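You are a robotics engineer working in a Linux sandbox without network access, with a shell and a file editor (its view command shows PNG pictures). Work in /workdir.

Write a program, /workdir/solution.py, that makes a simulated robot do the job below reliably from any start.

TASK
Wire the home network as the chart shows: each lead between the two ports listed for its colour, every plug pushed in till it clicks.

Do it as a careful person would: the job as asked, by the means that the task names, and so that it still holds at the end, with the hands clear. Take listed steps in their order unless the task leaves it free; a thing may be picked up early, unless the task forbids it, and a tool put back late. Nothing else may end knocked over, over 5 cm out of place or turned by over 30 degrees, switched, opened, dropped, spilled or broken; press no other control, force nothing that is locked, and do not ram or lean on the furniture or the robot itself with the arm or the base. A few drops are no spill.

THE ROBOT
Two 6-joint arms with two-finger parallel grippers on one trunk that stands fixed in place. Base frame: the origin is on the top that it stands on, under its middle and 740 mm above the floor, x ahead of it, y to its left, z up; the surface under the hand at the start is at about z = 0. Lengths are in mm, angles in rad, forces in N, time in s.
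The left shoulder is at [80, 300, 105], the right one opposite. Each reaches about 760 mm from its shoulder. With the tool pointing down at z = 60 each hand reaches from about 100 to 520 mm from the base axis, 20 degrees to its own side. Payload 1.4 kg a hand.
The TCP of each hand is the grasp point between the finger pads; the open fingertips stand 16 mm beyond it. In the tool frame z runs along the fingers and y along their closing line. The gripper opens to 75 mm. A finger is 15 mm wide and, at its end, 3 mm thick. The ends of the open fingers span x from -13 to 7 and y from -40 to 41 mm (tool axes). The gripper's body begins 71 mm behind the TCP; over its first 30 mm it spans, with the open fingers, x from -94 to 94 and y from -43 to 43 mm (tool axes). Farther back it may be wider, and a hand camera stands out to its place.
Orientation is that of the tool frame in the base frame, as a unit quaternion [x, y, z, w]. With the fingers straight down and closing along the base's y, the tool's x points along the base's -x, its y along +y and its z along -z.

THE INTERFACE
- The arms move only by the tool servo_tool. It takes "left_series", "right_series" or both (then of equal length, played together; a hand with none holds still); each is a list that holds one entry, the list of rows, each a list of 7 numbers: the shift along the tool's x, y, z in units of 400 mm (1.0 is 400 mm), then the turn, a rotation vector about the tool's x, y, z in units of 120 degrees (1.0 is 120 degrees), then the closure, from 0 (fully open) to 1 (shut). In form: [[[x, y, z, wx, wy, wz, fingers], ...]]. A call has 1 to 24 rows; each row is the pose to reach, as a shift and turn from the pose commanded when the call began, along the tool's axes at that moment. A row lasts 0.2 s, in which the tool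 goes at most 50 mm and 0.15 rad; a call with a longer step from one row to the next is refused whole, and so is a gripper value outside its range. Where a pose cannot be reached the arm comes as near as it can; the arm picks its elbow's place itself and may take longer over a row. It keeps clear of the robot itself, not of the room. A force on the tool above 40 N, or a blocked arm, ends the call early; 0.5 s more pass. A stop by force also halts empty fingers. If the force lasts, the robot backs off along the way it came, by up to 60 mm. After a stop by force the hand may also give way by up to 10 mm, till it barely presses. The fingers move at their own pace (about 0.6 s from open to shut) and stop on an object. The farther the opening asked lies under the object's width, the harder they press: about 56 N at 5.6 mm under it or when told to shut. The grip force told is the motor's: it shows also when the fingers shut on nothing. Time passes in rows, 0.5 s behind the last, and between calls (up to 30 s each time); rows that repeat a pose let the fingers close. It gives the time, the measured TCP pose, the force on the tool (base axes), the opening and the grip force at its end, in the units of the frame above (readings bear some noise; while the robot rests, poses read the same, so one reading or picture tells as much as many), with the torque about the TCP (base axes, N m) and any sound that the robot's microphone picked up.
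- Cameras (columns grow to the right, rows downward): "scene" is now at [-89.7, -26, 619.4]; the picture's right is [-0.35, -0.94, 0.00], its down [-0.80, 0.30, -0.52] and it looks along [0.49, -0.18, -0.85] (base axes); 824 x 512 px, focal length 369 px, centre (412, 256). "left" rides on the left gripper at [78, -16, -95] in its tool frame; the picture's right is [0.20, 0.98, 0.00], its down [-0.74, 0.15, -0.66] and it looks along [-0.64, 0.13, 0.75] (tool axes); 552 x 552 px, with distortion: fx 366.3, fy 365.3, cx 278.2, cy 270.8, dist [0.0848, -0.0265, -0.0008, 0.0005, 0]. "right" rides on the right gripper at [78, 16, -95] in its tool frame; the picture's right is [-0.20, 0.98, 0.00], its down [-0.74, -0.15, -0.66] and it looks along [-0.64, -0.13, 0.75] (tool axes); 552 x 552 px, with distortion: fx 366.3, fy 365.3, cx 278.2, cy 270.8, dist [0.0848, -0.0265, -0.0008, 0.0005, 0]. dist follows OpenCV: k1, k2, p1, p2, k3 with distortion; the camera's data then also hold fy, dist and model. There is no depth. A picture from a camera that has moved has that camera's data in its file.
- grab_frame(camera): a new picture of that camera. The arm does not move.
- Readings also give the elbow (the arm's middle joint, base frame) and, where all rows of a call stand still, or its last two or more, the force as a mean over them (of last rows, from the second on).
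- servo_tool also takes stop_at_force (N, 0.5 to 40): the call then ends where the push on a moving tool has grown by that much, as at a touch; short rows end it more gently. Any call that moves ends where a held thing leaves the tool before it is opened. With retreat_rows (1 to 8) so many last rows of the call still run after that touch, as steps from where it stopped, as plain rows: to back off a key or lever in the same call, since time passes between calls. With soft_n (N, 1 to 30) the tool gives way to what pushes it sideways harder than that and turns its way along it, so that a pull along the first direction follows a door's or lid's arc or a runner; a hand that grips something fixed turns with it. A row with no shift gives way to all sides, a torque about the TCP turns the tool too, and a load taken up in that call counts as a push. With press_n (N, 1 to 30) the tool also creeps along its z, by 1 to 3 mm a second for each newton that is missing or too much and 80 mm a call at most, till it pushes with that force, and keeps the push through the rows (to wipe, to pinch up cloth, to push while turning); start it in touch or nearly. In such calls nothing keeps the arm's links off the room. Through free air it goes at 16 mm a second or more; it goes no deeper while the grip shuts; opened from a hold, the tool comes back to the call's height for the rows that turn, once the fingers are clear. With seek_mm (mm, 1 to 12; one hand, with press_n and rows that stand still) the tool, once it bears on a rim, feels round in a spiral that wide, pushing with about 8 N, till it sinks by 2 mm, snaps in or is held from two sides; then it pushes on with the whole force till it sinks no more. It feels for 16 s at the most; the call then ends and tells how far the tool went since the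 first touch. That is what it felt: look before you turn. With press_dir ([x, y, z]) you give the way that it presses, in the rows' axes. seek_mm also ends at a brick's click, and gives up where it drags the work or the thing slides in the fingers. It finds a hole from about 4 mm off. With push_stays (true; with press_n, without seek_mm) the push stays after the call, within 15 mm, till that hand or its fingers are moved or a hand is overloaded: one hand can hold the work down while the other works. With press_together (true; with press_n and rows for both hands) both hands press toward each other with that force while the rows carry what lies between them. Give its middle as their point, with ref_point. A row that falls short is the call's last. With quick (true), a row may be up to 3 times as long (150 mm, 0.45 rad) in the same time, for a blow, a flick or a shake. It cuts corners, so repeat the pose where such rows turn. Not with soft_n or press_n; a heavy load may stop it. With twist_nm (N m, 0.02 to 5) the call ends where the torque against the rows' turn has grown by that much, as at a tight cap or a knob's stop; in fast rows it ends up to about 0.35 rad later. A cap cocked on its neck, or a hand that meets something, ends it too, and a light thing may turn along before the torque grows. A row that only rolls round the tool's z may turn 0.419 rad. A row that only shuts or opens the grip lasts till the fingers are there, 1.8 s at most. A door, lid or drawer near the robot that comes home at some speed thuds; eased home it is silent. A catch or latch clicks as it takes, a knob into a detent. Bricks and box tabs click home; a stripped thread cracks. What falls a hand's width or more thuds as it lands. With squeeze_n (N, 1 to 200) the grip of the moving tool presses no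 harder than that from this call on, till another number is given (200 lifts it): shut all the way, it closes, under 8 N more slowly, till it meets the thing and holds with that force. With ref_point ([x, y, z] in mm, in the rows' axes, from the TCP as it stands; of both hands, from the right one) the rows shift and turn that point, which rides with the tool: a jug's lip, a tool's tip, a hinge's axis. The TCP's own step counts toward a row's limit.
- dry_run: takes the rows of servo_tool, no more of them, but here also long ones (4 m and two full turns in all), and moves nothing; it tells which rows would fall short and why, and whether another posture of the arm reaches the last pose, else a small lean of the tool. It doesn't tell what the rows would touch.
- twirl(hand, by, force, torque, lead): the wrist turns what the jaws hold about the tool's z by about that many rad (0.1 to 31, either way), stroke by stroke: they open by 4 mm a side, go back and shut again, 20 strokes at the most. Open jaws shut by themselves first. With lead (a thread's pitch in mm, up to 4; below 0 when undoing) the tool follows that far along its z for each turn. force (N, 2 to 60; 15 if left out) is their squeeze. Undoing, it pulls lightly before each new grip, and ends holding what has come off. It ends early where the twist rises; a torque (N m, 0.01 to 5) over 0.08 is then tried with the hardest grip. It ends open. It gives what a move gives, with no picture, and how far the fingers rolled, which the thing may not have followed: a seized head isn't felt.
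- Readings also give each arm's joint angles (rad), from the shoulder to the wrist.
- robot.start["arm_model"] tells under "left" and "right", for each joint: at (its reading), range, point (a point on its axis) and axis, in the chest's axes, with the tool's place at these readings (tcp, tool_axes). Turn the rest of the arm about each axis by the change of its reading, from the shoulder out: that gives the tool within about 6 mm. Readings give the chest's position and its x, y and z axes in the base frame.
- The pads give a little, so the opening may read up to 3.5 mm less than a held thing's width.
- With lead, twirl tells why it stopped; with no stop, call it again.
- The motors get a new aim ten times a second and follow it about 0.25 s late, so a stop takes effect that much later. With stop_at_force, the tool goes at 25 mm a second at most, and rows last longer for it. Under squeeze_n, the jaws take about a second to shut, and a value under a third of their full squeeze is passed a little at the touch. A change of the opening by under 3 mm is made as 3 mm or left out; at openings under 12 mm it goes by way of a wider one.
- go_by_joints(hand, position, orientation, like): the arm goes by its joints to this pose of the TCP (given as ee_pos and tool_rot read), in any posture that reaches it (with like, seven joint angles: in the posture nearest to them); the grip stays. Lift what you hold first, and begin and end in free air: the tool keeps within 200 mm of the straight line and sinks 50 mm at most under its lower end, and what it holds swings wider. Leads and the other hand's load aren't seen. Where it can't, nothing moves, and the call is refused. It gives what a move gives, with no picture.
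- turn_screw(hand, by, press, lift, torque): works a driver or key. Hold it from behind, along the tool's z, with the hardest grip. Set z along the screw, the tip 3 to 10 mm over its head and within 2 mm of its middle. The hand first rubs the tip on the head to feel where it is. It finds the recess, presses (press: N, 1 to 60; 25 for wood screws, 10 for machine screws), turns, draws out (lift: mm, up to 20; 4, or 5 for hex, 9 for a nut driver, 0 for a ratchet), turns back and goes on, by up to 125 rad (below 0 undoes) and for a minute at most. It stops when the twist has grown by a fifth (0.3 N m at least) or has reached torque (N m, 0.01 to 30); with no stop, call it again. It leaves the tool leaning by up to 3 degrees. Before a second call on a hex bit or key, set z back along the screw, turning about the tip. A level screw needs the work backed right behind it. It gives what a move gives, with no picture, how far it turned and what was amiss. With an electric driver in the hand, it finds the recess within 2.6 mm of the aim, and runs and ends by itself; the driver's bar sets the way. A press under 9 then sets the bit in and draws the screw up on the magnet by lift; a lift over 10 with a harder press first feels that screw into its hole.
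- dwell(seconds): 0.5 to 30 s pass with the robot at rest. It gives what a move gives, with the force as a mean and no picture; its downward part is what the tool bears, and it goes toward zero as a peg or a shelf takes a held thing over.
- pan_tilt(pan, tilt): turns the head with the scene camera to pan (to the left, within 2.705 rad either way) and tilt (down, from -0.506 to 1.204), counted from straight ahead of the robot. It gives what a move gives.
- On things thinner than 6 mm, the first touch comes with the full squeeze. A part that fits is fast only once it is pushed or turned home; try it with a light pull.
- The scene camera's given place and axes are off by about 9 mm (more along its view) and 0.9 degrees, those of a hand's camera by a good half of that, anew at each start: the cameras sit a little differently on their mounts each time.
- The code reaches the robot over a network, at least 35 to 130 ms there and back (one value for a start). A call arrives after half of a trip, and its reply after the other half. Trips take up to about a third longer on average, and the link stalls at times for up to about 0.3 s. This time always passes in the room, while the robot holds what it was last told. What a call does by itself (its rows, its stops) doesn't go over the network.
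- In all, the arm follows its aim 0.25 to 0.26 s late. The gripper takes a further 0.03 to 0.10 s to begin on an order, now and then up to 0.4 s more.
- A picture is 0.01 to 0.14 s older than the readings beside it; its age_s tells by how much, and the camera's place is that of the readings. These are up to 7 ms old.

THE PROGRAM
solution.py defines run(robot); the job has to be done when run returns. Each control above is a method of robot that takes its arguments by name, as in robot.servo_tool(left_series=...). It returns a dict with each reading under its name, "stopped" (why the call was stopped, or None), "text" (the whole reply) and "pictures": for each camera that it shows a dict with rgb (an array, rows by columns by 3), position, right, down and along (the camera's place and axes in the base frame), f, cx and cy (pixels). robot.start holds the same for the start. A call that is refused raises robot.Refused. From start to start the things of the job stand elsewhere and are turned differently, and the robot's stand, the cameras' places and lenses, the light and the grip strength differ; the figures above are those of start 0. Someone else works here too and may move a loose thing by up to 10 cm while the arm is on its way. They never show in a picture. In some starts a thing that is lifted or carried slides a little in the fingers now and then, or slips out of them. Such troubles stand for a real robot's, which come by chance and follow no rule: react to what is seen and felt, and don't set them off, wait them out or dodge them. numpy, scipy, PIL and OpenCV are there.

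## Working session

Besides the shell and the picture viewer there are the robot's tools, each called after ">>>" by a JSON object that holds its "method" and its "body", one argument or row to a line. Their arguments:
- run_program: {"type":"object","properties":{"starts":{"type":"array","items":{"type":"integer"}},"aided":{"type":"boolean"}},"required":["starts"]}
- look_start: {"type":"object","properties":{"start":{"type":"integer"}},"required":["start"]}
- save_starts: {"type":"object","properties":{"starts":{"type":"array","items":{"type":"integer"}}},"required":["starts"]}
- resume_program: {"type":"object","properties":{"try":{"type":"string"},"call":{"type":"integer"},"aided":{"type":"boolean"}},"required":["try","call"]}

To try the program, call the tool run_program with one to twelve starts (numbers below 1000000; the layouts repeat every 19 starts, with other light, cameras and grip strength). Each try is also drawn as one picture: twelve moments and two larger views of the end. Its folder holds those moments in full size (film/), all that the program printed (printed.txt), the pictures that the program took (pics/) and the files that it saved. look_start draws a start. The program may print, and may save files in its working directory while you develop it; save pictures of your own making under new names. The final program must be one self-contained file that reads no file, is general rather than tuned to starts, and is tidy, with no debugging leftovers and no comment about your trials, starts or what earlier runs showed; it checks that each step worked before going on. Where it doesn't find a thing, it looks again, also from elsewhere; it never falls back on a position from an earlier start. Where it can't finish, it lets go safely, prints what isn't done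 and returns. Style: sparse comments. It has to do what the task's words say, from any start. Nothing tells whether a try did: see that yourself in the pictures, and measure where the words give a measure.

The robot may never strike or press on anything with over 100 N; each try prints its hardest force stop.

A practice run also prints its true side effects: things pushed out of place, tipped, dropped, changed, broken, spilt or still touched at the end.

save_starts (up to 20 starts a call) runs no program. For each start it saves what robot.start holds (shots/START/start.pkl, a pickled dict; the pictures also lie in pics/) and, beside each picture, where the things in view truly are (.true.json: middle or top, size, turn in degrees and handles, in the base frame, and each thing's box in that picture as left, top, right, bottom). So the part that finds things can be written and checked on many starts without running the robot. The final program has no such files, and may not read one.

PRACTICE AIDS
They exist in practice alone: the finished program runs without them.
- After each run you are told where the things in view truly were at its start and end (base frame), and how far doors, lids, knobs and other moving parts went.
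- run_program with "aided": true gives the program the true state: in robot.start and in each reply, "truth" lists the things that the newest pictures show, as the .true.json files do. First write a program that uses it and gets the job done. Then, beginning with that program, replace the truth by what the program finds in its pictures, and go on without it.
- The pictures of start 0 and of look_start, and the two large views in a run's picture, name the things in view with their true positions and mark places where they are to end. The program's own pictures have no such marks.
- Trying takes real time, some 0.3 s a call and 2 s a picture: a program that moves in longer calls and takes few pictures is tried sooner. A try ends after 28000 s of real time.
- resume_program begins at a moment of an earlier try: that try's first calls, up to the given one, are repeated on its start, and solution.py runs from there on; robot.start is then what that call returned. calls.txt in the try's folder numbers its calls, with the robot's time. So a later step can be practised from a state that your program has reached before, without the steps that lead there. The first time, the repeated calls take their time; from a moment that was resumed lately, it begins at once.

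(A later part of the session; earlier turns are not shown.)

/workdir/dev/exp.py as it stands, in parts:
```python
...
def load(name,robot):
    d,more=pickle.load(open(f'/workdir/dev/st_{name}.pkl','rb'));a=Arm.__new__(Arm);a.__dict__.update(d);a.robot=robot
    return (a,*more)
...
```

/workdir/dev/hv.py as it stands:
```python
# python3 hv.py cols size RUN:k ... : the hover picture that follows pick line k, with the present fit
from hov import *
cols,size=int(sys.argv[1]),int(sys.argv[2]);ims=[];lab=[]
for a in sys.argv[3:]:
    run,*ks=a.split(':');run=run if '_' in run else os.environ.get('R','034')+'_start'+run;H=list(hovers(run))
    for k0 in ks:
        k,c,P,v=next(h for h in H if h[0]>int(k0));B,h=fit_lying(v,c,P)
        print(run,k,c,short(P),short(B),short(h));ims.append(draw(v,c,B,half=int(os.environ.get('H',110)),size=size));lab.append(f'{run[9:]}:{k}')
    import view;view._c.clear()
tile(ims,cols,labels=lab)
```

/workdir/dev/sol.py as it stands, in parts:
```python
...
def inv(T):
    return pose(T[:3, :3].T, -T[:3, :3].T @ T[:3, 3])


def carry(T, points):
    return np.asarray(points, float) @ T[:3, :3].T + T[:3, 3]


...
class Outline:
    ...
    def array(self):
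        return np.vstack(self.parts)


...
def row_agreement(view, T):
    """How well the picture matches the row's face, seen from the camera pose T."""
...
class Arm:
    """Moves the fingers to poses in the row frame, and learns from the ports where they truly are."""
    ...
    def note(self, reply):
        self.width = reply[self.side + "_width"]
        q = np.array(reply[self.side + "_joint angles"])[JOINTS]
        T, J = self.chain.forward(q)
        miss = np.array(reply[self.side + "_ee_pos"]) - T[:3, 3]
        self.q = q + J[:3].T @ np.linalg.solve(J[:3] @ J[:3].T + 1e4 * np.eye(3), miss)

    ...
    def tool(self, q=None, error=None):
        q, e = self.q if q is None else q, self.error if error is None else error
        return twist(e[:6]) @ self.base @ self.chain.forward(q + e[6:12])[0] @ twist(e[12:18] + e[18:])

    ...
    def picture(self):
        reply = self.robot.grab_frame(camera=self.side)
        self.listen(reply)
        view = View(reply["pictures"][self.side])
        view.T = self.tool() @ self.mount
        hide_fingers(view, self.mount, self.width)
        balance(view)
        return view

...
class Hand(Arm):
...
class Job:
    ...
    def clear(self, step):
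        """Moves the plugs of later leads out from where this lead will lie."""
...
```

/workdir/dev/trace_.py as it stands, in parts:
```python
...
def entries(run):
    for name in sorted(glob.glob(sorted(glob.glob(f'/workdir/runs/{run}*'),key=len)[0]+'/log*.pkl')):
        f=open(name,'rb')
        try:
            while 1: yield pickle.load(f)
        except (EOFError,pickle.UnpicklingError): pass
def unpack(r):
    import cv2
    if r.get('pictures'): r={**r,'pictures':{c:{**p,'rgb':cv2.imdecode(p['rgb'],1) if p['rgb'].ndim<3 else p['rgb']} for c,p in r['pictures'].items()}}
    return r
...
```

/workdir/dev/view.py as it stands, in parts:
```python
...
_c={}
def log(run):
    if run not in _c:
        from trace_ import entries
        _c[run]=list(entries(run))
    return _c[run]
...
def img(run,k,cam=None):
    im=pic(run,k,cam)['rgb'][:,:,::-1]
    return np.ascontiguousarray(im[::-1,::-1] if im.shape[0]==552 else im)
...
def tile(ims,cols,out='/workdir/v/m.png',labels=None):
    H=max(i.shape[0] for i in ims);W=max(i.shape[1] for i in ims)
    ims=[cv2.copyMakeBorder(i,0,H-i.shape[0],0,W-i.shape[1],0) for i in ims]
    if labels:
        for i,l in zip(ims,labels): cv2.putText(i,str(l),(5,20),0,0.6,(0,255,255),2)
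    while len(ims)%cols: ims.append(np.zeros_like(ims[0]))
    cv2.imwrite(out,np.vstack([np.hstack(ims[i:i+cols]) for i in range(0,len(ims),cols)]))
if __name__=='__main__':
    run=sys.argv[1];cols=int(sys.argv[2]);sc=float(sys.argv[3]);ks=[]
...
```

View /workdir/v/m.png

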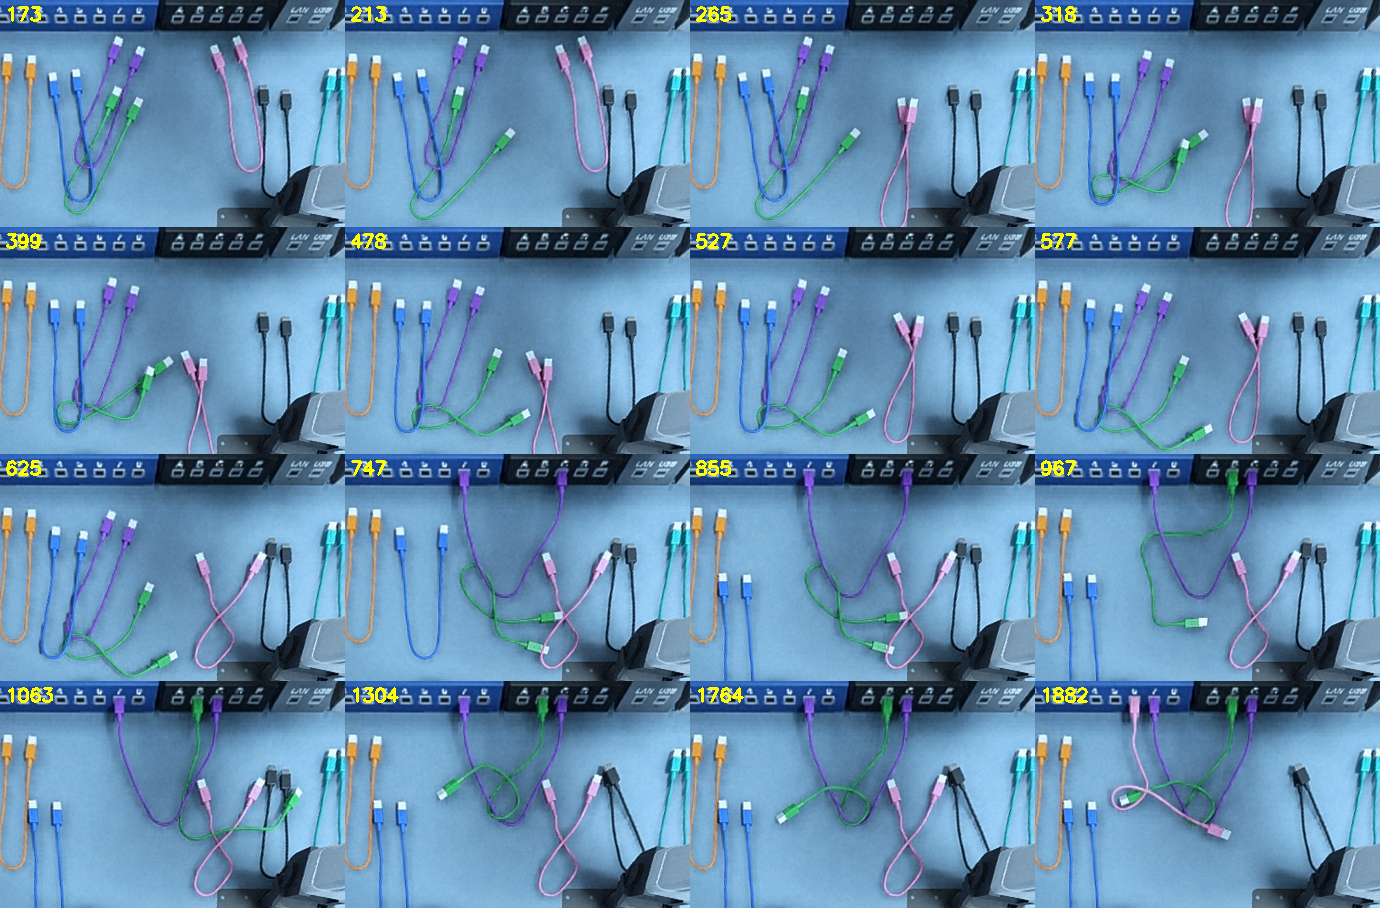

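```bash
cd /workdir/dev; for s in 73; do echo == $s; python3 su.py 037_start$s 0 22; done; for s in 72; do echo == $s; python3 su.py 037_start$s 0 28; done;  for s in 66 74 75; do echo == $s; python3 su.py 037_start$s 0 24; done
```

```text
== 73
ok 400 gre>lay gre>lay
502 purple R <-37 -241 8|12 -3> w13.2 > sw7.. !!plug_in:missed its port lay<-112 -144 6|0 0>
591 purple L <-100 -140 7|14 -5> !!pick:is not there
625 purple R <-98 -142 7|14 -4> h22 w13.2 > sw7..... !!plug_in:missed its port lay<-88 -152 6|0 0>
723 purple R <-78 -155 9|1 -4> h-22 w13.2 > sw7. !!plug_in:missed its port lay<-96 -128 6|0 0>
819 purple R <-84 -130 7|5 -3> h-22 w13.2 > sw7.. !!plug_in:missed its port lay<-136 -184 6|0 0>
917 purple R <-114 -208 7|9 -4> h22 room-0.4 !!pick:no room for fing
924 purple R <-114 -208 7|9 -4> light h25 ANY at-26 w5.4 lay<-128 -232 6|0 0>
960 purple R <-127 -234 7|-1 -4> h22 w14.1 > paC.... !!plug_in:missed its port lay<-112 -192 6|0 0>
1043 purple R <-104 -205 7|-13 -4> h22 w12.9 > paC..... !!plug_in:missed its port lay<-96 -208 6|0 0>
ok 1125 pur>paC
1192 purple R <-80 -104 7|50 -3> h22 w13.5 > sw7..... !!plug_in:missed its port lay<-48 -88 6|40 0> !!locate:no in sight !!locate:no in sight !!locate:no in sight
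ok 1672 blu>lay
2120 green R <-177 -38 4|7 -1> !!pick:is not there
2152 green R <-178 -38 5|7 -2> h22 !!pick:is not there
2183 green R <-176 -38 2|7 -2> h22 !!pick:is not there
2216 green R <-176 -38 3|7 -2> h-22 !!pick:is not there
2250 green R <-177 -38 4|7 -1> h-22 !!pick:does not show we
ok 2280 gre>lay
2313 green R <-200 -187 2|-15 -4> h-22 w13.8 > paB !!plug_in:has shifted betw lay<-216 -112 6|0 0>
2360 green L <-210 -85 4|2 -2> !!pick:is not there
2394 green L <-210 -85 3|3 -3> !!pick:is not there
== 72
ok 185 gre>lay pur>sw7 pur>paC blu>lay
392 blue L <-61 8 4|-30 -3> ANY at15 room2.9 w13.2 lay<-184 40 6|0 0>
442 green R <-91 -37 9|48 -3> at6 w13.2 INV
460 green L <-91 -37 9|48 -3> light at4 w13.0 INV roll<-130 -6 51|-15 0>
504 green L <-120 17 6|28 -1> w16.3 !!pick:grip missed
ok 539 gre>lay
569 green R <-242 -9 3|62 -1> h22 w16.5 !!pick:grip missed
ok 613 gre>lay
651 green R <-173 17 3|32 1> h22 room-2.0 COV !!pick:no room for fing
658 green R <-173 17 3|32 1> h22 ANY at-56 COV w0.0 !!pick:grip missed
695 green L <-171 15 3|31 2> h-22 ANY at-51 w0.0 !!pick:grip missed
731 green R <-173 22 3|38 1> h-22 ANY at15 room2.5 COV w13.3 lay<-184 -96 6|0 0>
762 green R <-184 -42 2|51 -1> at4 room-0.8 !!pick:no room for fing
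778 green R <-184 -42 2|51 -1> light ANY at-51 L w3.0 lay<-184 0 6|0 0>
1033 green L <-329 -42 13|-165 5> w17.2 !!pick:grip missed
1073 green L <-202 6 2|47 10> light ANY at15 w11.1 lay<-200 -80 6|0 0>
1115 green R <-203 -74 5|19 -3> room2.6 w11.1 SIDE flank2 flank-0.88
1175 green R <-203 -74 5|19 -3> light at2 w11.1 SIDE roll<-199 -79 46|0 0>
1270 green R <-168 -105 6|-30 0> w11.2 SIDE flank2 flank-0.30
1329 green R <-168 -105 6|-30 0> light w16.1 !!pick:grip missed
1427 green R <-166 -108 2|-32 1> light ANY w11.2 lay<-200 -112 6|0 0>
ok 1464 pin>lay
1726 pink R <-133 -288 19|3 1> room-0.8 !!pick:no room for fing
1742 pink R <-133 -288 19|3 1> ANY at12 shallow w13.3 lay<-96 -352 6|0 0>
ok 1782 pin>sw6
1822 pink R <-125 -330 6|-78 2> at6 w13.0 > paE.... push w13.0*
ok 1877 tea>sw8
1943 black R <-140 -361 2|-16 1> room-1.2 COV !!pick:no room for fing
== 66
ok 272 gre>lay pur>sw7 pur>paC ora>lay blu>lay
730 green R <-151 -159 7|-25 -1> room-0.8 COV !!pick:no room for fing
737 green R <-151 -159 7|-25 -1> ANY shallow COV w12.9 lay<-208 -120 6|0 0>
ok 772 gre>paB gre>sw3 pin>lay pin>sw6
943 pink R <-166 -220 7|-56 -0> at6 room3.5 w12.9 > paE.*
ok 980 tea>sw8
1024 teal R <-86 -249 5|-37 -3> ANY room2.1 w12.9 lay<-112 -328 6|-70 0>
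1066 teal R <-106 -332 4|-71 -2> ANY room2.6 w12.9 lay<-152 -288 6|-70 0>
1179 black R <-126 -323 3|8 1> at4 room1.2 w15.2 > baUSB.*
ok 1236 bla>seUSB tea>seLAN blu>paD blu>sw5
1603 orange R <-147 82 13|1 -7> room-0.8 !!pick:no room for fing
ok 1620 ora>lay
1706 orange R <-163 120 12|8 -6> w13.3 > paA..... STOP !!locate:no in sight !!locate:no in sight
2317 orange R <1 -173 4|-4 1> h-22 !!fingers:no room for fing
2333 orange R <1 -173 4|-4 1> h-22 ANY !!fingers:no room for fing !!locate:no in sight !!locate:no in sight !!locate:no in sight
ok 3148 yel>lay
3196 yellow L <-109 250 9|32 -0> ANY shallow w12.9 lay<-112 152 6|0 0>
ok 3240 red>moLAN red>fiWAN yel>fiLAN
3357 yellow L <-77 74 4|-50 -1> w12.9 > sw1..* short:paE=2.33 short:paC=1.63 short:paA=2.20 !!locate:no in sight
4029 orange L <2 -173 4|-3 1> h-22 !!fingers:no room for fing
4048 orange R <2 -173 4|-3 1> ANY at-56 w0.0 !!pick:grip missed !!locate:no in sight
4610 orange R <2 -173 5|-3 1> h22 !!fingers:no room for fing
4617 orange R <2 -173 5|-3 1> h-22 ANY !!fingers:no room for fing
4825 orange R <2 -173 4|-3 1> h-22 !!fingers:no room for fing
== 74
ok 181 gre>lay pin>lay gre>lay pur>sw7 pur>paC blu>lay gre>paB gre>sw3 pin>sw6 pin>paE tea>sw8 tea>lay
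750 black R <-121 -353 3|18 1> room1.2 L L L w14.7 > baUSB... STOP. push !!push_home:arm was stopped short:baUSB=3.42 MEND baUSB push w15.0*
ok 829 bla>seUSB tea>seLAN blu>paD blu>sw5 ora>lay
1159 orange L <-46 22 7|-33 -6> room-1.2 COV !!pick:no room for fing
ok 1175 ora>lay
1212 orange R <-133 11 8|-30 -1> w11.1 SIDE flank-0.87 flank0.16
1275 orange L <-133 11 8|-30 -1> light w11.1 SIDE roll<-133 27 48|0 0>
1325 orange R <-129 -3 12|-13 -2> w11.1 SIDE flank-0.65 flank2
1388 orange L <-129 -3 12|-13 -2> light w11.1 SIDE roll<-184 -25 50|-15 0>
1496 orange R <-186 -61 6|-34 0> w11.1 SIDE flank-0.50 flank2
1556 orange L <-186 -61 6|-34 0> light w11.1 SIDE roll<-181 -57 44|-15 0>
1601 orange R <-190 -86 7|-34 -2> w11.1 SIDE flank-0.58 flank2
1658 orange L <-190 -86 7|-34 -2> light w11.1 SIDE roll<-199 -119 54|-30 0>
1698 orange R <-210 -147 2|-42 -2> w11.1 SIDE flank-0.76 flank2
1756 orange L <-210 -147 2|-42 -2> light w11.1 SIDE roll<-213 -140 52|-30 0>
1793 orange L <-234 -165 7|-47 -2> w11.1 SIDE flank-0.79 flank2
1851 orange R <-234 -165 7|-47 -2> light w11.1 SIDE roll<-188 -173 42|60 0>
1896 orange R <-162 -172 14|78 1> room-0.8 !!pick:no room for fing
1913 orange R <-162 -172 14|78 1> ANY shallow w11.1 lay<-168 88 6|0 0>
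1953 orange R <-204 -48 1|3 -6> w11.1 SIDE flank-0.59 flank2
2011 orange L <-204 -48 1|3 -6> light w11.1 SIDE roll<-201 -55 46|-15 0>
2055 orange R <-204 -11 7|31 -4> room-0.8 !!pick:no room for fing
ok 2072 ora>lay
2108 orange R <-190 69 2|43 0> room0.2 !!pick:no room for fing
== 75
ok 176 gre>lay
224 pink R <-87 -244 8|2 -2> ANY shallow w12.7 lay<-152 -264 6|0 0>
ok 263 pur>sw7 pur>paC blu>lay gre>paB gre>sw3
517 pink R <-153 -265 6|-1 -1> room1.2 w13.0 > sw6.*
ok 556 pin>paE tea>sw8
648 teal R <-118 -421 2|-78 -3> ANY at9 room3.1 w13.2 lay<-176 -336 6|-85 0>
ok 698 bla>baUSB bla>seUSB tea>seLAN
854 blue R <-188 -32 0|-33 -3> h22 w12.7 > paD....... !!plug_in:missed its port lay<-184 0 6|0 0>
943 blue R <-141 -30 3|7 -2> h22 room-1.2 !!pick:no room for fing
951 blue R <-141 -30 3|7 -2> ANY shallow w12.5 lay<-160 -24 6|0 0>
980 blue R <-153 -25 3|2 -2> h22 at2 room-0.7 !!pick:no room for fing
988 blue R <-153 -25 3|2 -2> ANY shallow w12.5 lay<-168 -48 6|0 0>
1016 blue R <-161 -46 1|4 -2> h22 at2 room-0.8 !!pick:no room for fing
1024 blue R <-161 -46 1|4 -2> ANY shallow w12.5 lay<-184 -64 6|0 0>
1051 blue R <-176 -65 2|1 -0> h22 at4 room3.2 w13.0 > paD.*
1106 blue R <-189 -91 2|110 1> h22 at2 room-1.4 !!pick:no room for fing
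1115 blue R <-189 -91 2|110 1> h22 ANY shallow w12.7 lay<-248 -56 6|100 0>
1151 blue R <-200 -83 1|117 -3> h22 at6 room0.5 w13.0 > sw5.*
ok 1207 ora>paA ora>lay ora>lay ora>lay
1379 orange R <-134 55 6|101 0> ANY at15 w0.0 !!pick:grip missed
ok 1419 ora>lay ora>lay ora>lay ora>lay ora>lay ora>lay ora>lay ora>lay ora>lay yel>lay yel>lay
2014 red L <-128 166 6|-18 0> !!pick:does not show we
2041 red L <-128 166 6|-18 0> ANY shallow COV w12.7 lay<-104 264 6|0 0>
2156 red L <-143 133 0|-42 -2> w12.7 > moLAN
```

```bash
cd /workdir/dev; awk '$1>=502 && $1<=600' ../runs/037_start73/trace.txt | cut -c1-150 | grep -v -E "overview|locate" | head -30; R=037 H=150 python3 hv.py 4 370 73:502:591:2120:2360
```

```text
 502  147   landing purple switch 7 <-29.7 -280.1 10.8 | 13 -3 -2> -> (<-62.4 -269.5 10.8 | -54 0 0>,True) 
 502  147   pick R purple <-37.4 -241.0 7.9 | 12 -3 -2> (0.52,0.00) False ((0,False,0.00),(-2,False,0.20),(2,False,0.20),(4,False,0.40),(6,False,0.60)
 505  147    look R True -> . NOT PLACED
 506  147    fingers -> (0,False,0.00,24.80,5.46) 
 510  147    look R False -> . NOT PLACED
 511  147    latch_up -> 3.55 
 512  165    shut R -> None w 13.2
 514  165    look R False -> . NOT PLACED
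 515  165    refit R -> (<-44.5 -239.3 6.1 | 12 -2 -0>,0.62) held <35.6 0.4 6.6 | 0 -2 -0>
 515  165    latch_up -> 3.15 
 515  165   pick -> 0 
 517  169   plug_in R switch 7
 521  169    refit R -> (<-18.8 -85.0 23.9 | -0 1 -1>,0.66) held <35.5 0.4 6.6 | 1 -2 -0>
 524  169     look R False -> . NOT PLACED
 524  169    offset R switch 7 -> [-16.07 -1.59 -2.24] 
 527  169    offset R switch 7 -> [-18.39 -2.31 -7.26] 
 530  169     look R False -> . NOT PLACED
 530  169    offset R switch 7 -> [-16.28 1.72 2.74] 
 533  169    offset R switch 7 -> [-18.51 -1.15 -4.06] 
 536  169    offset R switch 7 -> [-18.64 1.05 1.95] 
 539  169     look R False -> . NOT PLACED
 539  169    offset R switch 7 -> [-16.18 1.02 1.74] 
 540  195    rock R switch 7 20 4 2 4 -> True -425.0
 542  195    offset R switch 7 -> [-15.41 1.29 -7.11] 
 545  195    offset R switch 7 -> [-18.88 0.63 0.51] 
 548  195    offset R switch 7 -> [-18.36 -1.97 -3.11] 
 549  205    rock R switch 7 12 4 2 0 -> True -289.0
 551  205    offset R switch 7 -> [-14.33 -1.63 -5.47] 
 551  205   plug_in MISHAP the plug missed its port
 551  205  plug_end MISHAP the plug missed its port
037_start73 504 purple <-37.4 -241.0 7.9 | 12 -3 -2> <-45.5 -239.8 6.0 | 11 0 0> 51/52
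037_start73 596 purple <-99.6 -140.0 7.0 | 14 -5 -2> <-101.3 -140.3 6.0 | 15 0 0> 0/52
037_start73 2123 green <-177.2 -38.1 3.9 | 7 -1 0> <-173.9 -42.4 18.5 | -3 -11 6> 22/58
037_start73 2365 green <-209.5 -85.1 3.8 | 2 -2 -3> <-227.5 -81.6 16.1 | -7 11 -1> 1/51
```

View /workdir/v/m.png

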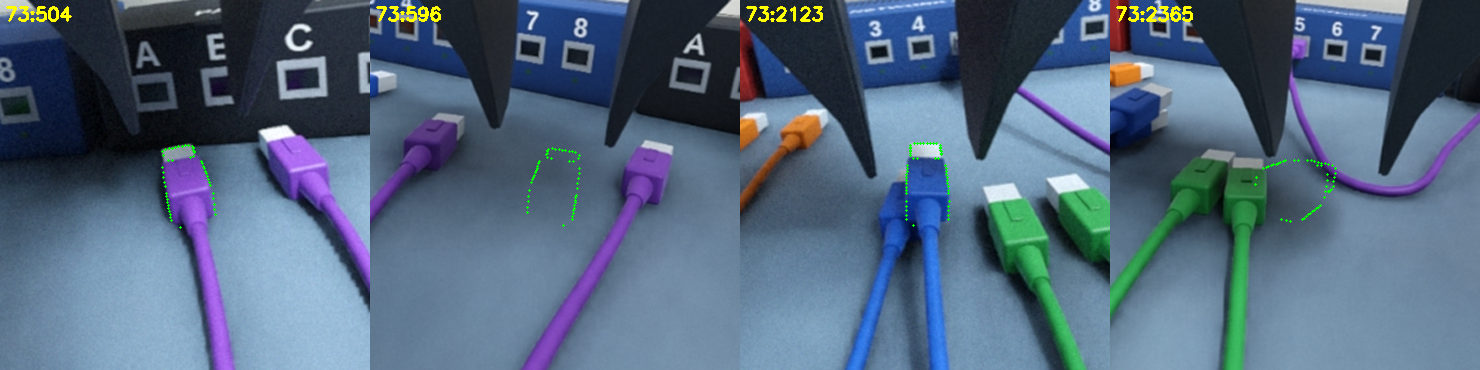

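```bash
cd /workdir; cat src/b_edges.py src/c_fingers.py; cat dev/rp.py
```

```text
# ---------------------------------------------------------------- fitting outlines to a picture

class Outline:
    """Points on a thing's edges, each with the edge's direction, the way outward, a kind and a spread in pixels."""

    def __init__(self):
        self.parts = []

    def line(self, a, b, out, kind, count, spread=0.45):
        a, b = np.asarray(a, float), np.asarray(b, float)
        steps = np.linspace(0.12, 0.88, count)[:, None]
        each = np.ones((count, 1))
        self.parts.append(np.hstack([a + steps * (b - a), each * unit(b - a), each * [*out, kind, spread]]))

    def array(self):
        return np.vstack(self.parts)


def across(view, T, edges):
    """Where the edge points fall in the picture, and the outward normals there."""
    uv = view.pixels(carry(T, edges[:, :3]))
    along = view.pixels(carry(T, edges[:, :3] + 0.1 * edges[:, 3:6])) - uv
    out = view.pixels(carry(T, edges[:, :3] + 0.1 * edges[:, 6:9])) - uv
    normal = unit(along[:, ::-1] * [1, -1])
    return uv, normal * np.where((normal * out).sum(1) < 0, -1, 1)[:, None]


def fit_outline(view, T, outline, respond, prior, sigma, reaches, pivot):
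    """Refines T (thing to camera) by its edges.

    The prior pose has the spread sigma (or that covariance) about pivot, a frame of the thing.
    Gives the pose, its information about pivot, the edge points in view and which of them fit.
    """
    back = inv(pivot)
    weight = np.linalg.inv(sigma if np.ndim(sigma) == 2 else np.diag(np.square(sigma)))
    x = untwist(inv(prior @ pivot) @ T @ pivot)
    info, edges, good = weight, np.zeros((0, 11)), np.zeros(0, bool)
    for reach in reaches:
        edges = outline(T)
        uv, normal = across(view, T, edges)
        seen = view.shows(uv) & view.shows(uv + 2 * normal) & view.shows(uv - 2 * normal)
        edges, uv, normal = edges[seen], uv[seen], normal[seen]
        good = np.zeros(len(edges), bool)
        if len(edges) < 6:
            break
        steps = np.arange(-reach - 3, reach + 3.01, 0.5)
        strength = respond(view, uv[:, None] + normal[:, None] * steps[:, None], edges[:, 9].astype(int))
        strength, steps = strength[:, 5:-5], steps[5:-5]
        peak = (strength[:, 1:-1] >= strength[:, :-2]) & (strength[:, 1:-1] > strength[:, 2:])
        merit = peak * strength[:, 1:-1] * np.exp(-0.5 * (steps[1:-1] / reach) ** 2)
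        k, rows = merit.argmax(1) + 1, np.arange(len(edges))
        a, b, c = strength[rows, k - 1], strength[rows, k], strength[rows, k + 1]
        found = (merit.max(1) > 0) & (b > 1)
        offset = steps[k] + 0.25 * np.clip((a - c) / np.minimum(a - 2 * b + c, -1e-9), -1, 1)
        target = (uv * normal).sum(1) + offset

        def misfit(v):
            return (view.pixels(carry(prior @ pivot @ twist(v) @ back, edges[:, :3])) * normal).sum(1) - target

        r = misfit(x)
        J = np.array([(misfit(x + 1e-4 * e) - r) / 1e-4 for e in np.eye(6)]).T
        dx = np.zeros(6)
        for scale in np.geomspace(reach, max(0.5, reach / 4), 6):
            w = found * np.minimum(b / 3, 1) / (1 + ((r + J @ dx) / scale) ** 2) ** 2 / edges[:, 10] ** 2
            info = J.T @ (J * w[:, None]) + weight
            dx = -np.linalg.solve(info, J.T @ (w * r) + weight @ x)
        x = x + dx
        good = found & (np.abs(r + J @ dx) < 0.9)
        T = prior @ pivot @ twist(x) @ back
    return T, info, edges, good


def best_shift(view, T, edges, respond, reach):
    """T, shifted across the picture by up to so many pixels to where its edges show best."""
    uv, normal = across(view, T, edges)
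    seen = view.shows(uv)
    if seen.sum() < 6:
        return T
    edges, uv, normal = edges[seen], uv[seen], normal[seen]
    far = np.ceil(1.5 * reach) + 3
    steps = np.arange(-far, far + 0.01, 0.5)
    strength = np.tanh(respond(view, uv[:, None] + normal[:, None] * steps[:, None], edges[:, 9].astype(int)) / 3)
    strength = gaussian_filter1d(np.maximum(strength, 0), 2, axis=1) / edges[:, 10:]
    moves = np.mgrid[-reach:reach + 1, -reach:reach + 1].reshape(2, -1).T
    at = np.round(2 * (normal @ moves.T + far)).astype(int)
    score = np.take_along_axis(strength, at, 1).sum(0) * (1 - 0.12 * (moves ** 2).sum(1) / reach ** 2)
    return shift(*moves[score.argmax()] * np.median(carry(T, edges[:, :3])[:, 2]) / view.focal) @ T


def slope(values):
    """Change per pixel along profiles that are sampled every half pixel."""
    return 2 * gaussian_filter1d(values, 1.2, axis=1, order=1, mode="nearest")


# ---------------------------------------------------------------- the row of devices

HOLE, FRAME, CASE = range(3)


def row_outline():
    o = Outline()
    for name, y in PORTS.items():
        shapes = [(HOLE, PORT_HOLE["USB" in name])]
        if name.split()[0] not in ("modem", "backup"):
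            shapes.append((FRAME, PORT_FRAME))
        for kind, (w, h) in shapes:
            for s in (-1, 1):
                z = PORT_Z + s * h / 2
                o.line((0, y - w / 2, z), (0, y + w / 2, z), (0, 0, s), kind, 5)
                side = y + s * w / 2
                o.line((0, side, PORT_Z - h / 2), (0, side, PORT_Z + h / 2), (0, s, 0), kind, 4)
    for left, right, height, _ in DEVICES.values():
        count = int((left - right) / 9)
        o.line((0, left + 3, height), (0, right - 3, height), (0, 0, 1), CASE, count, 2.0)
        o.line((0, left + 3, 1), (0, right - 3, 1), (0, 0, -1), CASE, count, 2.0)
        o.line((0, left, 0), (0, left, height), (0, 1, 0), CASE, 7, 1.5)
        o.line((0, right, 0), (0, right, height), (0, -1, 0), CASE, 7, 1.5)
    return o.array()


ROW_EDGES = row_outline()


def row_response(view, uv, kind):
    rgb = sample(view.rgb, uv)
    port = slope(np.log(rgb.mean(-1) + 25)) * np.where(kind == HOLE, 1, -1)[:, None]
    return np.where((kind == CASE)[:, None], np.linalg.norm(slope(np.log(rgb + 25)), axis=-1) / 1.4, port) / 0.035


def face_features(rgb):
    light = cv2.GaussianBlur(np.log(rgb.mean(-1) + 25), (0, 0), 0.9)
    dz, dy = np.gradient(light)
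    share = rgb / (rgb.sum(-1, keepdims=True) + 30)
    red = np.clip((share[..., 0] - 0.4) / 0.12, 0, 1)
    blue = np.clip((share[..., 2] - 0.45) / 0.08, 0, 1)
    return np.dstack([np.tanh(dy * 8), np.tanh(dz * 8), 0.3 * (2 * red - 1), 0.3 * (2 * blue - 1)]).astype(np.float32)


def face_template():
    """The row's face at 1 mm a pixel, from y = 340 and z = 60 on."""
    image = np.full((240, 3440, 3), (70, 85, 100), np.float32)

    def paint(y, z, w, h, colour):
        corner = np.round(4 * np.array([340.5 - y - w / 2, 60.5 - z - h / 2])).astype(int)
        image[max(corner[1], 0):corner[1] + round(4 * h), corner[0]:corner[0] + round(4 * w)] = colour

    for left, right, height, colour in DEVICES.values():
        paint((left + right) / 2, 35, left - right, 70, colour)
    for name, y in PORTS.items():
        paint(y, PORT_Z, *PORT_FRAME, (170, 175, 180))
        paint(y, PORT_Z, *PORT_HOLE["USB" in name], (30, 32, 35))
    return face_features(cv2.resize(image, None, fx=0.25, fy=0.25, interpolation=cv2.INTER_AREA))


FACE = face_template()


def search_row(view, guesses, reach):
    """Camera poses in the row frame, the best first, from guesses shifted in y and z."""
    z, y = np.meshgrid(np.arange(60 + reach[1], -reach[1], -1.0), np.arange(340 + reach[0], -520 - reach[0], -1.0),
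                       indexing="ij")
    grid = np.dstack([0 * y, y, z])
    found = []
    for T in guesses:
        X = carry(inv(T), grid)
        uv = view.pixels(X)
        valid = view.shows(uv) & (X[..., 2] > 40)
        score = cv2.matchTemplate(face_features(sample(view.rgb, uv)) * valid[..., None], FACE, cv2.TM_CCORR)
        for _ in range(2):
            _, top, _, (du, dv) = cv2.minMaxLoc(score)
            found.append((top, shift(0, du - reach[0], dv - reach[1]) @ T))
            score[:, max(du - 15, 0):du + 16] = -np.inf
    return [T for _, T in sorted(found, key=lambda pair: -pair[0])]


def fit_row(view, start, prior, sigma, pivot, reaches, search=0):
    """The camera pose in the row frame, by the row's edges. Pivot is a frame of the camera."""
    near = carry(inv(start), ROW_EDGES[:, :3])[:, 2] > 40
    sideways = (start[1, 3] - ROW_EDGES[:, 1]) * ROW_EDGES[:, 7] > 0
    edges = ROW_EDGES[near & ~(sideways & (ROW_EDGES[:, 9] == CASE))]
    T = best_shift(view, inv(start), edges, row_response, search) if search else inv(start)
    T, info, edges, good = fit_outline(view, T, lambda T: edges, row_response, inv(prior), sigma, reaches, prior @ pivot)
    return inv(T), info, good[edges[:, 9] != CASE], good[edges[:, 9] == CASE]


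def row_agreement(view, T):
    """How well the picture matches the row's face, seen from the camera pose T."""
    z, y = np.meshgrid(np.arange(60, 0, -1.0), np.arange(340, -520, -1.0), indexing="ij")
    X = carry(inv(T), np.dstack([0 * y, y, z]))
    uv = view.pixels(X)
    valid = (view.shows(uv) & (X[..., 2] > 40))[..., None]
    seen, known = face_features(sample(view.rgb, uv)) * valid, FACE * valid
    return (seen * known).sum() / (np.linalg.norm(seen) * np.linalg.norm(known) + 1e-6)


def find_row(view, guesses, reach, tries):
    """The camera pose in the row frame and its agreement, where the guesses are rough."""
    fits = [fit_row(view, T, T, [15, 15, 15, 0.03, 0.02, 0.04], inv(T), [5, 4, 3, 2, 2, 1.5] if view.on_hand
                    else [2, 2, 2, 1.5, 1.5])[0] for T in search_row(view, guesses, reach)[:tries]]
    scores = [row_agreement(view, T) for T in fits]
    return fits[int(np.argmax(scores))], max(scores)


# ---------------------------------------------------------------- the fingers in the hand's picture

def finger_points(side, width, points):
    """Tool-frame points from (x, distance outward of the pad, z)."""
    return np.array([(x, side * (width / 2 + t), z) for x, t, z in points], float)


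def finger_outline(width):
    o = Outline()
    for s in (-1, 1):
        near, far, knee, root, corner, ridge, top = finger_points(s, width, [
            (5, 0, 16), (-5, 0, 16), (-16, 0, 4.6), (-45.7, 0, -38), (5, 2.8, 16), (7.1, 6.4, -13.1), (7.6, 19.3, -45)])
        o.line(near, far, (0, 0, 1), 0, 6)
        o.line(far, knee, (-1, 0, 0), 0, 8)
        o.line(knee, root, (-1, 0, 0), 0, 10)
        o.line(near, corner, (1, 0, 1), 0, 4)
        o.line(corner, ridge, (0, s, 0), 0, 10)
        o.line(ridge, top, (0, s, 0), 0, 10)
    return o.array()


def finger_response(view, uv, kind):
    return slope(np.log(sample(view.rgb, uv).max(-1) + 25)) / 0.05


def fit_mount(view, width, told):
    """The camera's pose in the tool frame, by the open fingers, and the share of edges that fit."""
    edges = finger_outline(width)
    dv, du = np.gradient(cv2.GaussianBlur(np.log(view.rgb.max(-1) + 25), (0, 0), 1.5))
    gradient = np.dstack([du, dv])
    moves = np.mgrid[-44:45, -44:45].reshape(2, -1).T
    best = (-np.inf, None)
    for depth in range(-15, 16, 3):
        T = shift(0, 0, depth) @ inv(told)
        uv, normal = across(view, T, edges)
        score = np.tanh(10 * (sample(gradient, uv + moves[:, None]) * normal).sum(-1)).sum(1)
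        if score.max() > best[0]:
            best = (score.max(), shift(*moves[score.argmax()] * T[2, 3] / view.focal) @ T)
    T, _, edges, good = fit_outline(view, best[1], lambda T: edges, finger_response, inv(told),
                                    [6, 6, 6, 0.01, 0.01, 0.01], [6, 4, 3, 2, 1.5], told)
    return inv(T), good.mean()


def hide_fingers(view, mount, width, both=True):
    """Marks what the hand hides. Of a thing between the fingers, only the camera's side is hidden."""
    view.hidden[:] = 0
    view.hidden[:100] = 1
    lower = [(5, 0.2, 16), (-5, 0.2, 16), (5, 2.8, 16), (-5, 2.8, 16), (-16, 0.2, 4.6)]
    middle = [(7.1, 0.9, -13.1), (7.1, 6.4, -13.1), (-28.3, 0, -13.1), (-28.3, 4, -13.1)]
    upper = [(8, 1.5, -45), (7.6, 19.3, -45), (-50, 0, -45), (-50, 15, -45)]
    root = [(10, 0, -71), (10, 28, -71), (-60, 0, -71), (-60, 28, -71)]
    for s in (-1, 1) if both else (np.sign(mount[1, 3]),):
        for part in (lower + middle, middle + upper, upper + root):
            view.hide(carry(inv(mount), finger_points(s, width, part)))
# python3 rp.py RUN ncalls : offline replay with the code of run 034, printing descents
import sys,os,importlib
sys.path.insert(0,'/workdir/dev')
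sys.modules['sol']=importlib.import_module('sol034')
import har
from har import *
os.makedirs('/workdir/tmp/'+sys.argv[1],exist_ok=True);os.chdir('/workdir/tmp/'+sys.argv[1])
H=Hand.hover;D=Hand.descend
def hover(s,c,p,h):
    v,q=H(s,c,p,h);s.dbg=(R[0].n-1,c,short(q),v.placed,'tool err %.1f'%(v.tool[2,3]-s.tool()[2,3]));return v,q
def descend(s,g,c):
    r=D(s,g,c);tip=lambda T:carry(T,(5,0,16))[2]
    print(s.side[0],*s.dbg,'want %.1f got %.1f'%(tip(g),tip(s.tool())),'lag',np.round((s.aim-s.q)*1000),'F',np.round(R[0].last[s.side+'_ft_force']),'' if r else 'LANDED',flush=True);return r
Hand.hover=hover;Hand.descend=descend
try: har.main(None,replay=(sys.argv[1],int(sys.argv[2])),stop=True,out='/dev/null')
except (Handover,StopIteration): pass
```

```bash
cd /workdir/dev; cp sol.py sol037.py; cat > cal.py <<'E'
# python3 cal.py RUN... : saves the calibration shots of runs to tmp/cal/RUN.pkl
import sys,os,pickle,glob
from trace_ import entries
os.makedirs('/workdir/tmp/cal',exist_ok=True)
for d in sorted(sum((glob.glob(f'/workdir/runs/{a}*') for a in sys.argv[1:]),[])):
    run=d.split('/')[-1];E=[];n=0
    for e in entries(run):
        if e[0] in('plug','note'): continue
        E.append(e);n+=e[0]=='grab_frame'
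        if n==9: break
    if n==9: pickle.dump(E,open(f'/workdir/tmp/cal/{run}.pkl','wb'))
E
python3 cal.py 032 033 035 037; ls ../tmp/cal
cat > cal2.py <<'E'
import sys,pickle,glob,time
from trace_ import unpack
import sol
from sol import *
from har import short
class Fake:
    Refused=ZeroDivisionError
    def __init__(s,E): s.start=E[0][2];s.G=[unpack(e[2]) for e in E if e[0]=='grab_frame'];s.Q=[E[k-1][2] for k,e in enumerate(E) if e[0]=='grab_frame'];s.n=0
    def pan_tilt(s,**k): pass
    def grab_frame(s,camera): s.n+=1;return s.G[s.n-1]
def go(h,*a,**k): h.note(h.robot.Q[h.robot.n])
Hand.go=go;Hand.withdraw=lambda h:None;Job.note_plugs=lambda *a:None
S=Arm.sight;out=[]
def sight(h,view,learn=True,start=None):
    raw=h.tool(error=np.zeros(24))@h.mount;r=S(h,view,learn,start)
    p=carry(view.T,(0,0,0));p=np.array([0,p[1],27.]);d=carry(raw@inv(view.T),p)-p
    out.append('%s%.2f(%.0f,%.0f,%.0f)'%('' if r else '!',row_agreement(view,view.T),*d));return r
Arm.sight=sight
if __name__=='__main__':
  for f in sorted(glob.glob('/workdir/tmp/cal/*%s*'%(sys.argv[1] if len(sys.argv)>1 else ''))):
    out.clear();t=time.time();j=Job(Fake(pickle.load(open(f,'rb'))));print(f[17:-4].replace('_start',':'),' '.join(out[-8:-4]),'|',' '.join(out[-4:]),'%.0fs'%(time.time()-t))
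E
python3 cal2.py
```

```text
032_start13.pkl
032_start14.pkl
032_start32.pkl
033_start13.pkl
033_start22.pkl
033_start3.pkl
035_start0.pkl
037_start58.pkl
037_start59.pkl
037_start61.pkl
037_start62.pkl
037_start66.pkl
037_start68.pkl
037_start69.pkl
037_start71.pkl
037_start72.pkl
037_start73.pkl
037_start74.pkl
037_start75.pkl
032:13 0.75(-10,-12,1) 0.74(-12,-17,-0) 0.74(-13,-17,3) 0.72(-11,-14,2) | 0.74(-17,-5,3) 0.66(-19,-3,-1) !0.50(-17,-3,5) 0.78(-18,-8,3) 10s
032:14 0.79(12,-16,8) 0.69(7,-24,4) 0.72(2,-26,6) 0.72(8,-18,9) | 0.74(-1,-14,-3) 0.69(1,-16,-3) 0.84(-7,-12,-5) 0.79(-2,-12,-3) 9s
032:32 0.75(9,-3,0) 0.73(8,-7,-1) 0.71(10,-8,2) 0.71(10,-5,2) | 0.72(12,4,3) 0.69(7,7,-1) 0.82(14,1,2) 0.79(12,2,5) 9s
033:13 0.75(-14,-12,1) 0.74(-16,-17,-0) 0.74(-16,-17,3) 0.73(-14,-14,2) | 0.74(-21,-6,2) 0.67(-23,-2,-1) 0.83(-22,-8,2) 0.78(-22,-8,3) 7s
033:22 0.78(-8,-21,6) 0.75(-11,-30,4) 0.76(-14,-32,8) 0.74(-11,-22,8) | 0.77(-15,-19,-2) 0.69(-14,-18,-1) 0.85(-21,-15,-5) 0.79(-17,-18,-2) 7s
033:3 0.75(-2,-2,7) 0.70(-2,-7,5) 0.67(-3,-10,9) 0.72(-3,-1,9) | 0.74(-1,4,-2) 0.65(-1,4,-1) 0.83(-5,7,-5) 0.80(-2,4,-3) 6s
035:0 0.77(-3,-15,-2) 0.77(-3,-17,-2) 0.78(-4,-13,-0) 0.75(-5,-9,-2) | 0.72(-4,1,3) 0.65(-4,6,2) 0.82(-8,0,1) 0.78(-6,-5,3) 7s
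037:58 0.75(2,-3,9) 0.73(-1,-11,8) 0.74(-3,-18,14) 0.73(1,-8,13) | 0.75(-5,2,-2) 0.71(-6,1,-3) 0.82(-5,4,-2) 0.79(-5,2,-2) 7s
037:59 0.75(11,1,-1) 0.74(9,1,-3) 0.74(11,1,-1) 0.74(12,1,-1) | 0.74(10,3,-6) 0.66(12,2,-5) 0.82(7,10,-7) 0.82(10,3,-8) 8s
037:61 0.75(-8,8,-1) 0.74(-2,1,2) 0.78(1,-0,7) 0.73(-5,9,-0) | 0.74(3,13,6) 0.68(-2,16,6) 0.79(3,6,3) 0.79(2,12,6) 8s
037:62 0.77(7,-7,-14) 0.70(8,-0,-14) 0.69(16,9,-15) 0.72(11,1,-15) | 0.77(21,-6,5) 0.72(14,-7,3) 0.84(24,-17,3) 0.79(24,-4,9) 7s
037:66 0.75(-18,0,-5) 0.69(-18,2,-5) 0.68(-15,6,-5) 0.73(-17,6,-5) | 0.74(-10,11,5) 0.66(-8,21,7) 0.80(-16,8,-0) 0.81(-13,6,3) 7s
037:68 0.74(11,7,3) 0.71(10,3,2) 0.70(11,1,5) 0.73(10,5,4) | 0.73(12,7,2) 0.66(8,8,0) 0.82(12,5,0) 0.81(12,10,3) 7s
037:69 0.77(17,4,-4) 0.69(14,7,-4) 0.72(16,7,-3) 0.71(18,4,-3) | 0.72(14,-6,0) 0.62(13,-8,2) 0.83(8,-7,-5) 0.79(14,0,-1) 7s
037:71 0.76(1,-5,7) 0.70(-3,-10,3) 0.71(-8,-11,7) 0.72(-3,-4,8) | 0.72(-10,2,-3) 0.65(-8,-0,-3) 0.81(-14,5,-5) 0.81(-10,4,-3) 7s
037:72 0.79(6,6,9) 0.77(4,4,6) 0.80(6,-4,12) 0.77(7,1,13) | 0.71(6,16,-4) 0.67(5,17,-3) 0.80(6,22,-5) 0.81(6,11,-5) 7s
037:73 0.78(-22,-21,-2) 0.73(-26,-21,-1) 0.73(-24,-25,2) 0.74(-21,-26,2) | !0.48(-0,0,-0) 0.52(-18,28,-21) !0.52(0,47,-16) !0.51(-7,38,-20) 7s
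037:74 0.77(17,-19,4) 0.71(13,-25,0) 0.70(12,-25,2) 0.72(15,-19,5) | 0.74(14,-8,-4) 0.67(14,-7,-4) 0.82(13,-4,-4) 0.79(13,-10,-5) 7s
037:75 0.77(10,5,6) 0.65(9,2,4) 0.66(9,-5,8) 0.70(11,-1,7) | 0.71(4,-2,-7) 0.58(5,-5,-4) 0.82(1,4,-8) 0.80(5,-0,-9) 8s
```

```bash
cd /workdir/dev; cat ins.py; for a in 59:329 69:3082 69:3171 75:854 71:837 71:999 59:2821; do s=${a%%:*}; k=${a##*:}; echo == $a; awk -v k=$k '$1>=k && $1<=k+75' ../runs/037_start$s/trace.txt | grep -E "refit|offset|rock|NOT PL|shut" | sed -E 's/ +/ /g; s/^ ?([0-9]+) [0-9]+ /\1 /; s/R (panel|switch|server) \w+ //; s/refit R -> //' | head -13 | tr '\n' ';' | cut -c1-800; echo; done
```

```text
# python3 ins.py NNN: the insertions that were not plain
import sys,re,glob,collections
C=collections.Counter()
for d in sorted(glob.glob(f'/workdir/runs/{sys.argv[1]}_*')):
    L=open(d+'/trace.txt').read().split('\n');drift=False;n=0
    for i,l in enumerate(L):
        w=l.split()
        if 'SHORT' in l: drift=True
        if len(w)>2 and w[2]=='regain': drift=False
        if len(w)>4 and w[2]=='plug_in' and w[3] in 'LR':
            s=''
            for x in L[i+1:]:
                u=x.split()
                if len(u)<4 or u[2] in('locate','plug_end','overview','put_down','inspect','clear'): break
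                if u[2]=='refit' and not s: s+='fit%s '%u[5]+re.search(r'<(.*?)\|',x).group(1)
                if u[2]=='offset': s+=' [%.1f %.1f %.1f]'%tuple(map(float,re.search(r'\[(.*?)\]',x).group(1).split()))
                if u[2]=='rock': s+='*' if 'snap' in x else '.'
                if u[2]=='push_home' and u[3] in 'LR': s+=' push'
                if 'MISHAP' in x: s+=' !!'+x.split('MISHAP')[1][-12:];break
            plain=re.fullmatch(r'fit\S+ [^\[]*( \[[^\]]*\]){1,3}(\*|\. \[[^\]]*\]\.*( push\.*)?\*|\* \[[^\]]*\])',s)
            C['drift' if drift else 'ok','USB' if 'USB' in l else 'RJ',('push' if 'push' in s else 'plain') if plain else 'fail' if '!!' in s else 'odd']+=1
            if not plain and not drift and n<5: n+=1;print(d.split('start')[1],w[0],w[4][:2]+w[5][:3],s[:210])
print(sorted(C.items()))
== 59:329
338 shut R -> None w 12.5;342 (<-187.3 -92.9 5.6 | -13 -2 0>,0.48) held <29.4 1.7 6.4 | 1 -2 -0>;348 (<-13.3 -203.7 28.2 | 0 0 -0>,0.68) held <29.4 2.0 6.5 | 1 -2 -0>;351 offset -> [-13.27 0.31 -4.89] ;354 offset -> [-13.80 -2.30 -0.37] ;357 offset -> [-13.73 -2.40 1.76] ;360 offset -> [-13.44 -0.34 -3.39] ;361 rock 12 4 2 0 -> True -294.0;363 offset -> [-13.35 -0.14 -3.62] ;366 offset -> [-13.22 0.95 -0.58] ;367 rock 12 4 2 0 -> True -304.0;369 offset -> [-13.13 1.06 -0.67] ;372 offset -> [-13.15 0.73 0.14] ;

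== 69:3082
3092 shut R -> None w 12.9;3096 (<-182.7 -19.5 5.5 | -2 -2 0>,0.55) held <26.7 1.7 6.0 | 1 -2 -0>;3102 (<-12.7 -264.9 28.8 | 0 -0 1>,0.60) held <26.7 1.9 6.0 | 1 -2 -0>;3105 offset -> [-12.50 0.63 -4.43] ;3108 offset -> [-12.55 -2.65 -2.60] ;3111 offset -> [-12.70 -0.85 1.68] ;3112 rock 12 4 2 0 -> True -323.0;3114 offset -> [-12.55 -0.59 1.60] ;3117 offset -> [-12.58 0.73 -0.93] ;3118 rock 12 4 2 0 -> True -315.0;3120 offset -> [-12.54 0.78 -1.01] ;3123 offset -> [-12.55 0.40 -1.17] ;3124 rock 20 4 2 4 -> True -495.0;

== 69:3171
3183 shut R -> None w 12.5;3187 (<-192.1 -5.5 4.1 | 2 -3 0>,0.78) held <35.2 1.5 6.1 | 1 -3 -0>;3193 (<-12.4 -264.4 27.3 | -0 0 1>,0.85) held <35.1 1.8 5.9 | 0 -3 -0>;3196 offset -> [-12.23 0.33 -4.70] ;3199 offset -> [-12.29 -2.12 -1.92] ;3202 offset -> [-12.35 -1.47 0.98] ;3203 rock 12 4 2 0 -> True -323.0;3205 offset -> [-12.26 -1.26 0.50] ;3208 offset -> [-12.36 -0.82 -2.27] ;3209 rock 12 4 2 0 -> True -313.0;3211 offset -> [-12.21 -0.76 -2.46] ;3214 offset -> [-12.20 1.86 0.74] ;3215 rock 12 4 2 0 -> True -319.0;

== 75:854
866 shut R -> None w 12.7;869 (<-191.4 -14.6 7.3 | -10 -2 1>,0.71) held <30.9 2.0 7.3 | 1 -2 -0>;875 (<-12.4 -266.2 27.9 | -0 0 1>,0.79) held <30.9 2.1 7.3 | 1 -2 -0>;878 offset -> [-12.40 0.03 -4.69] ;881 offset -> [-12.52 -1.41 -1.19] ;882 rock 12 4 2 0 -> True -311.0;884 offset -> [-12.36 -1.06 -1.22] ;887 offset -> [-12.52 -1.68 1.27] ;888 rock 12 4 2 0 -> True -327.0;890 offset -> [-12.35 -1.26 1.07] ;893 offset -> [-12.37 -0.08 -1.97] ;894 rock 12 4 2 0 -> True -312.0;896 offset -> [-12.29 0.01 -2.11] ;

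== 71:837
847 shut R -> None w 13.7;851 (<-154.1 -348.7 4.6 | -64 -1 0>,0.40) held <37.8 -0.3 7.5 | -0 -2 0>;858 (<-10.9 -359.2 27.8 | 0 -1 0>,0.34) held <37.8 -0.6 7.8 | -0 -2 0>;861 offset -> [-7.32 1.09 -0.28] ;862 rock 12 4 2 0 -> True -297.0;864 offset -> [-6.17 1.05 0.76] ;867 offset -> [-6.60 0.93 0.24] ;868 rock 12 4 2 0 -> True -295.0;870 offset -> [-6.27 1.01 0.55] ;873 offset -> [-6.64 1.12 0.09] ;874 rock 20 4 2 4 -> True -479.0;876 offset -> [-4.10 1.55 -0.72] ;879 offset -> [-6.99 0.88 -0.78] ;

== 71:999
1011 shut R -> None w 12.9;1014 (<-208.5 5.2 5.5 | -23 -2 0>,0.57) held <30.5 1.1 6.0 | -1 -2 -0>;1020 (<-12.7 -263.2 27.6 | 2 0 0>,0.72) held <30.5 1.8 5.9 | 0 -2 -0>;1023 offset -> [-12.41 0.90 -4.64] ;1026 offset -> [-12.51 -0.92 -1.88] ;1029 offset -> [-12.55 -2.32 0.98] ;1032 offset -> [-12.41 -1.28 -0.71] ;1033 rock 12 4 2 0 -> True -323.0;1035 offset -> [-12.33 -1.06 -0.75] ;1038 offset -> [-12.37 2.81 -1.21] ;1039 rock 12 4 2 0 -> True -324.0;1041 offset -> [-12.36 2.92 -1.20] ;1044 offset -> [-12.33 0.41 -0.26] ;

== 59:2821
2831 shut R -> None w 12.9;2834 (<-207.9 -86.4 3.6 | 110 -0 0>,0.60) held <36.5 0.2 5.5 | -0 -1 0>;2841 (<-11.0 -15.7 28.8 | 0 -0 -0>,0.70) held <36.6 0.6 5.7 | 0 -1 0>;2844 offset -> [-1.66 0.32 2.12] ;2847 offset -> [-1.30 0.33 2.07] ;2848 rock 20 4 2 4 -> True -275.0;2850 offset -> [8.53 0.05 1.41] ;2851 rock 18 11.00 3 4 -> True -254.0;2852 rock 24 11.00 3 7 -> True -348.0;2853 rock 24 11.00 3 11 -> True -356.0;2862 shut R -> None w 12.5;2865 rock 24 11.00 3 3 -> True -294.0;2866 rock 30 11.00 3 7 -> True -373.0;
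```

```bash
cd /workdir/dev; cat > vk.py <<'E'
# python3 vk.py cols scale RUN:k:k ... : the last picture at or before k
from view import *
import view
ims=[];lab=[];sc=float(sys.argv[2])
for a in sys.argv[3:]:
    run,*ks=a.split(':');run=run if '_' in run else os.environ.get('R','037')+'_start'+run;L=log(run)
    for k in map(int,ks):
        while L[k][0]!='grab_frame': k-=1
        i=img(run,k);ims.append(cv2.resize(i,None,fx=sc*552/i.shape[1],fy=sc*552/i.shape[1],interpolation=cv2.INTER_AREA));lab.append(f'{run[9:]}:{k}')
    view._c.clear()
tile(ims,int(sys.argv[1]),labels=lab)
E
python3 vk.py 4 0.67 59:351:2850 69:3105:3196 75:878 71:861:1023:1050
```

```text
(no output)
```

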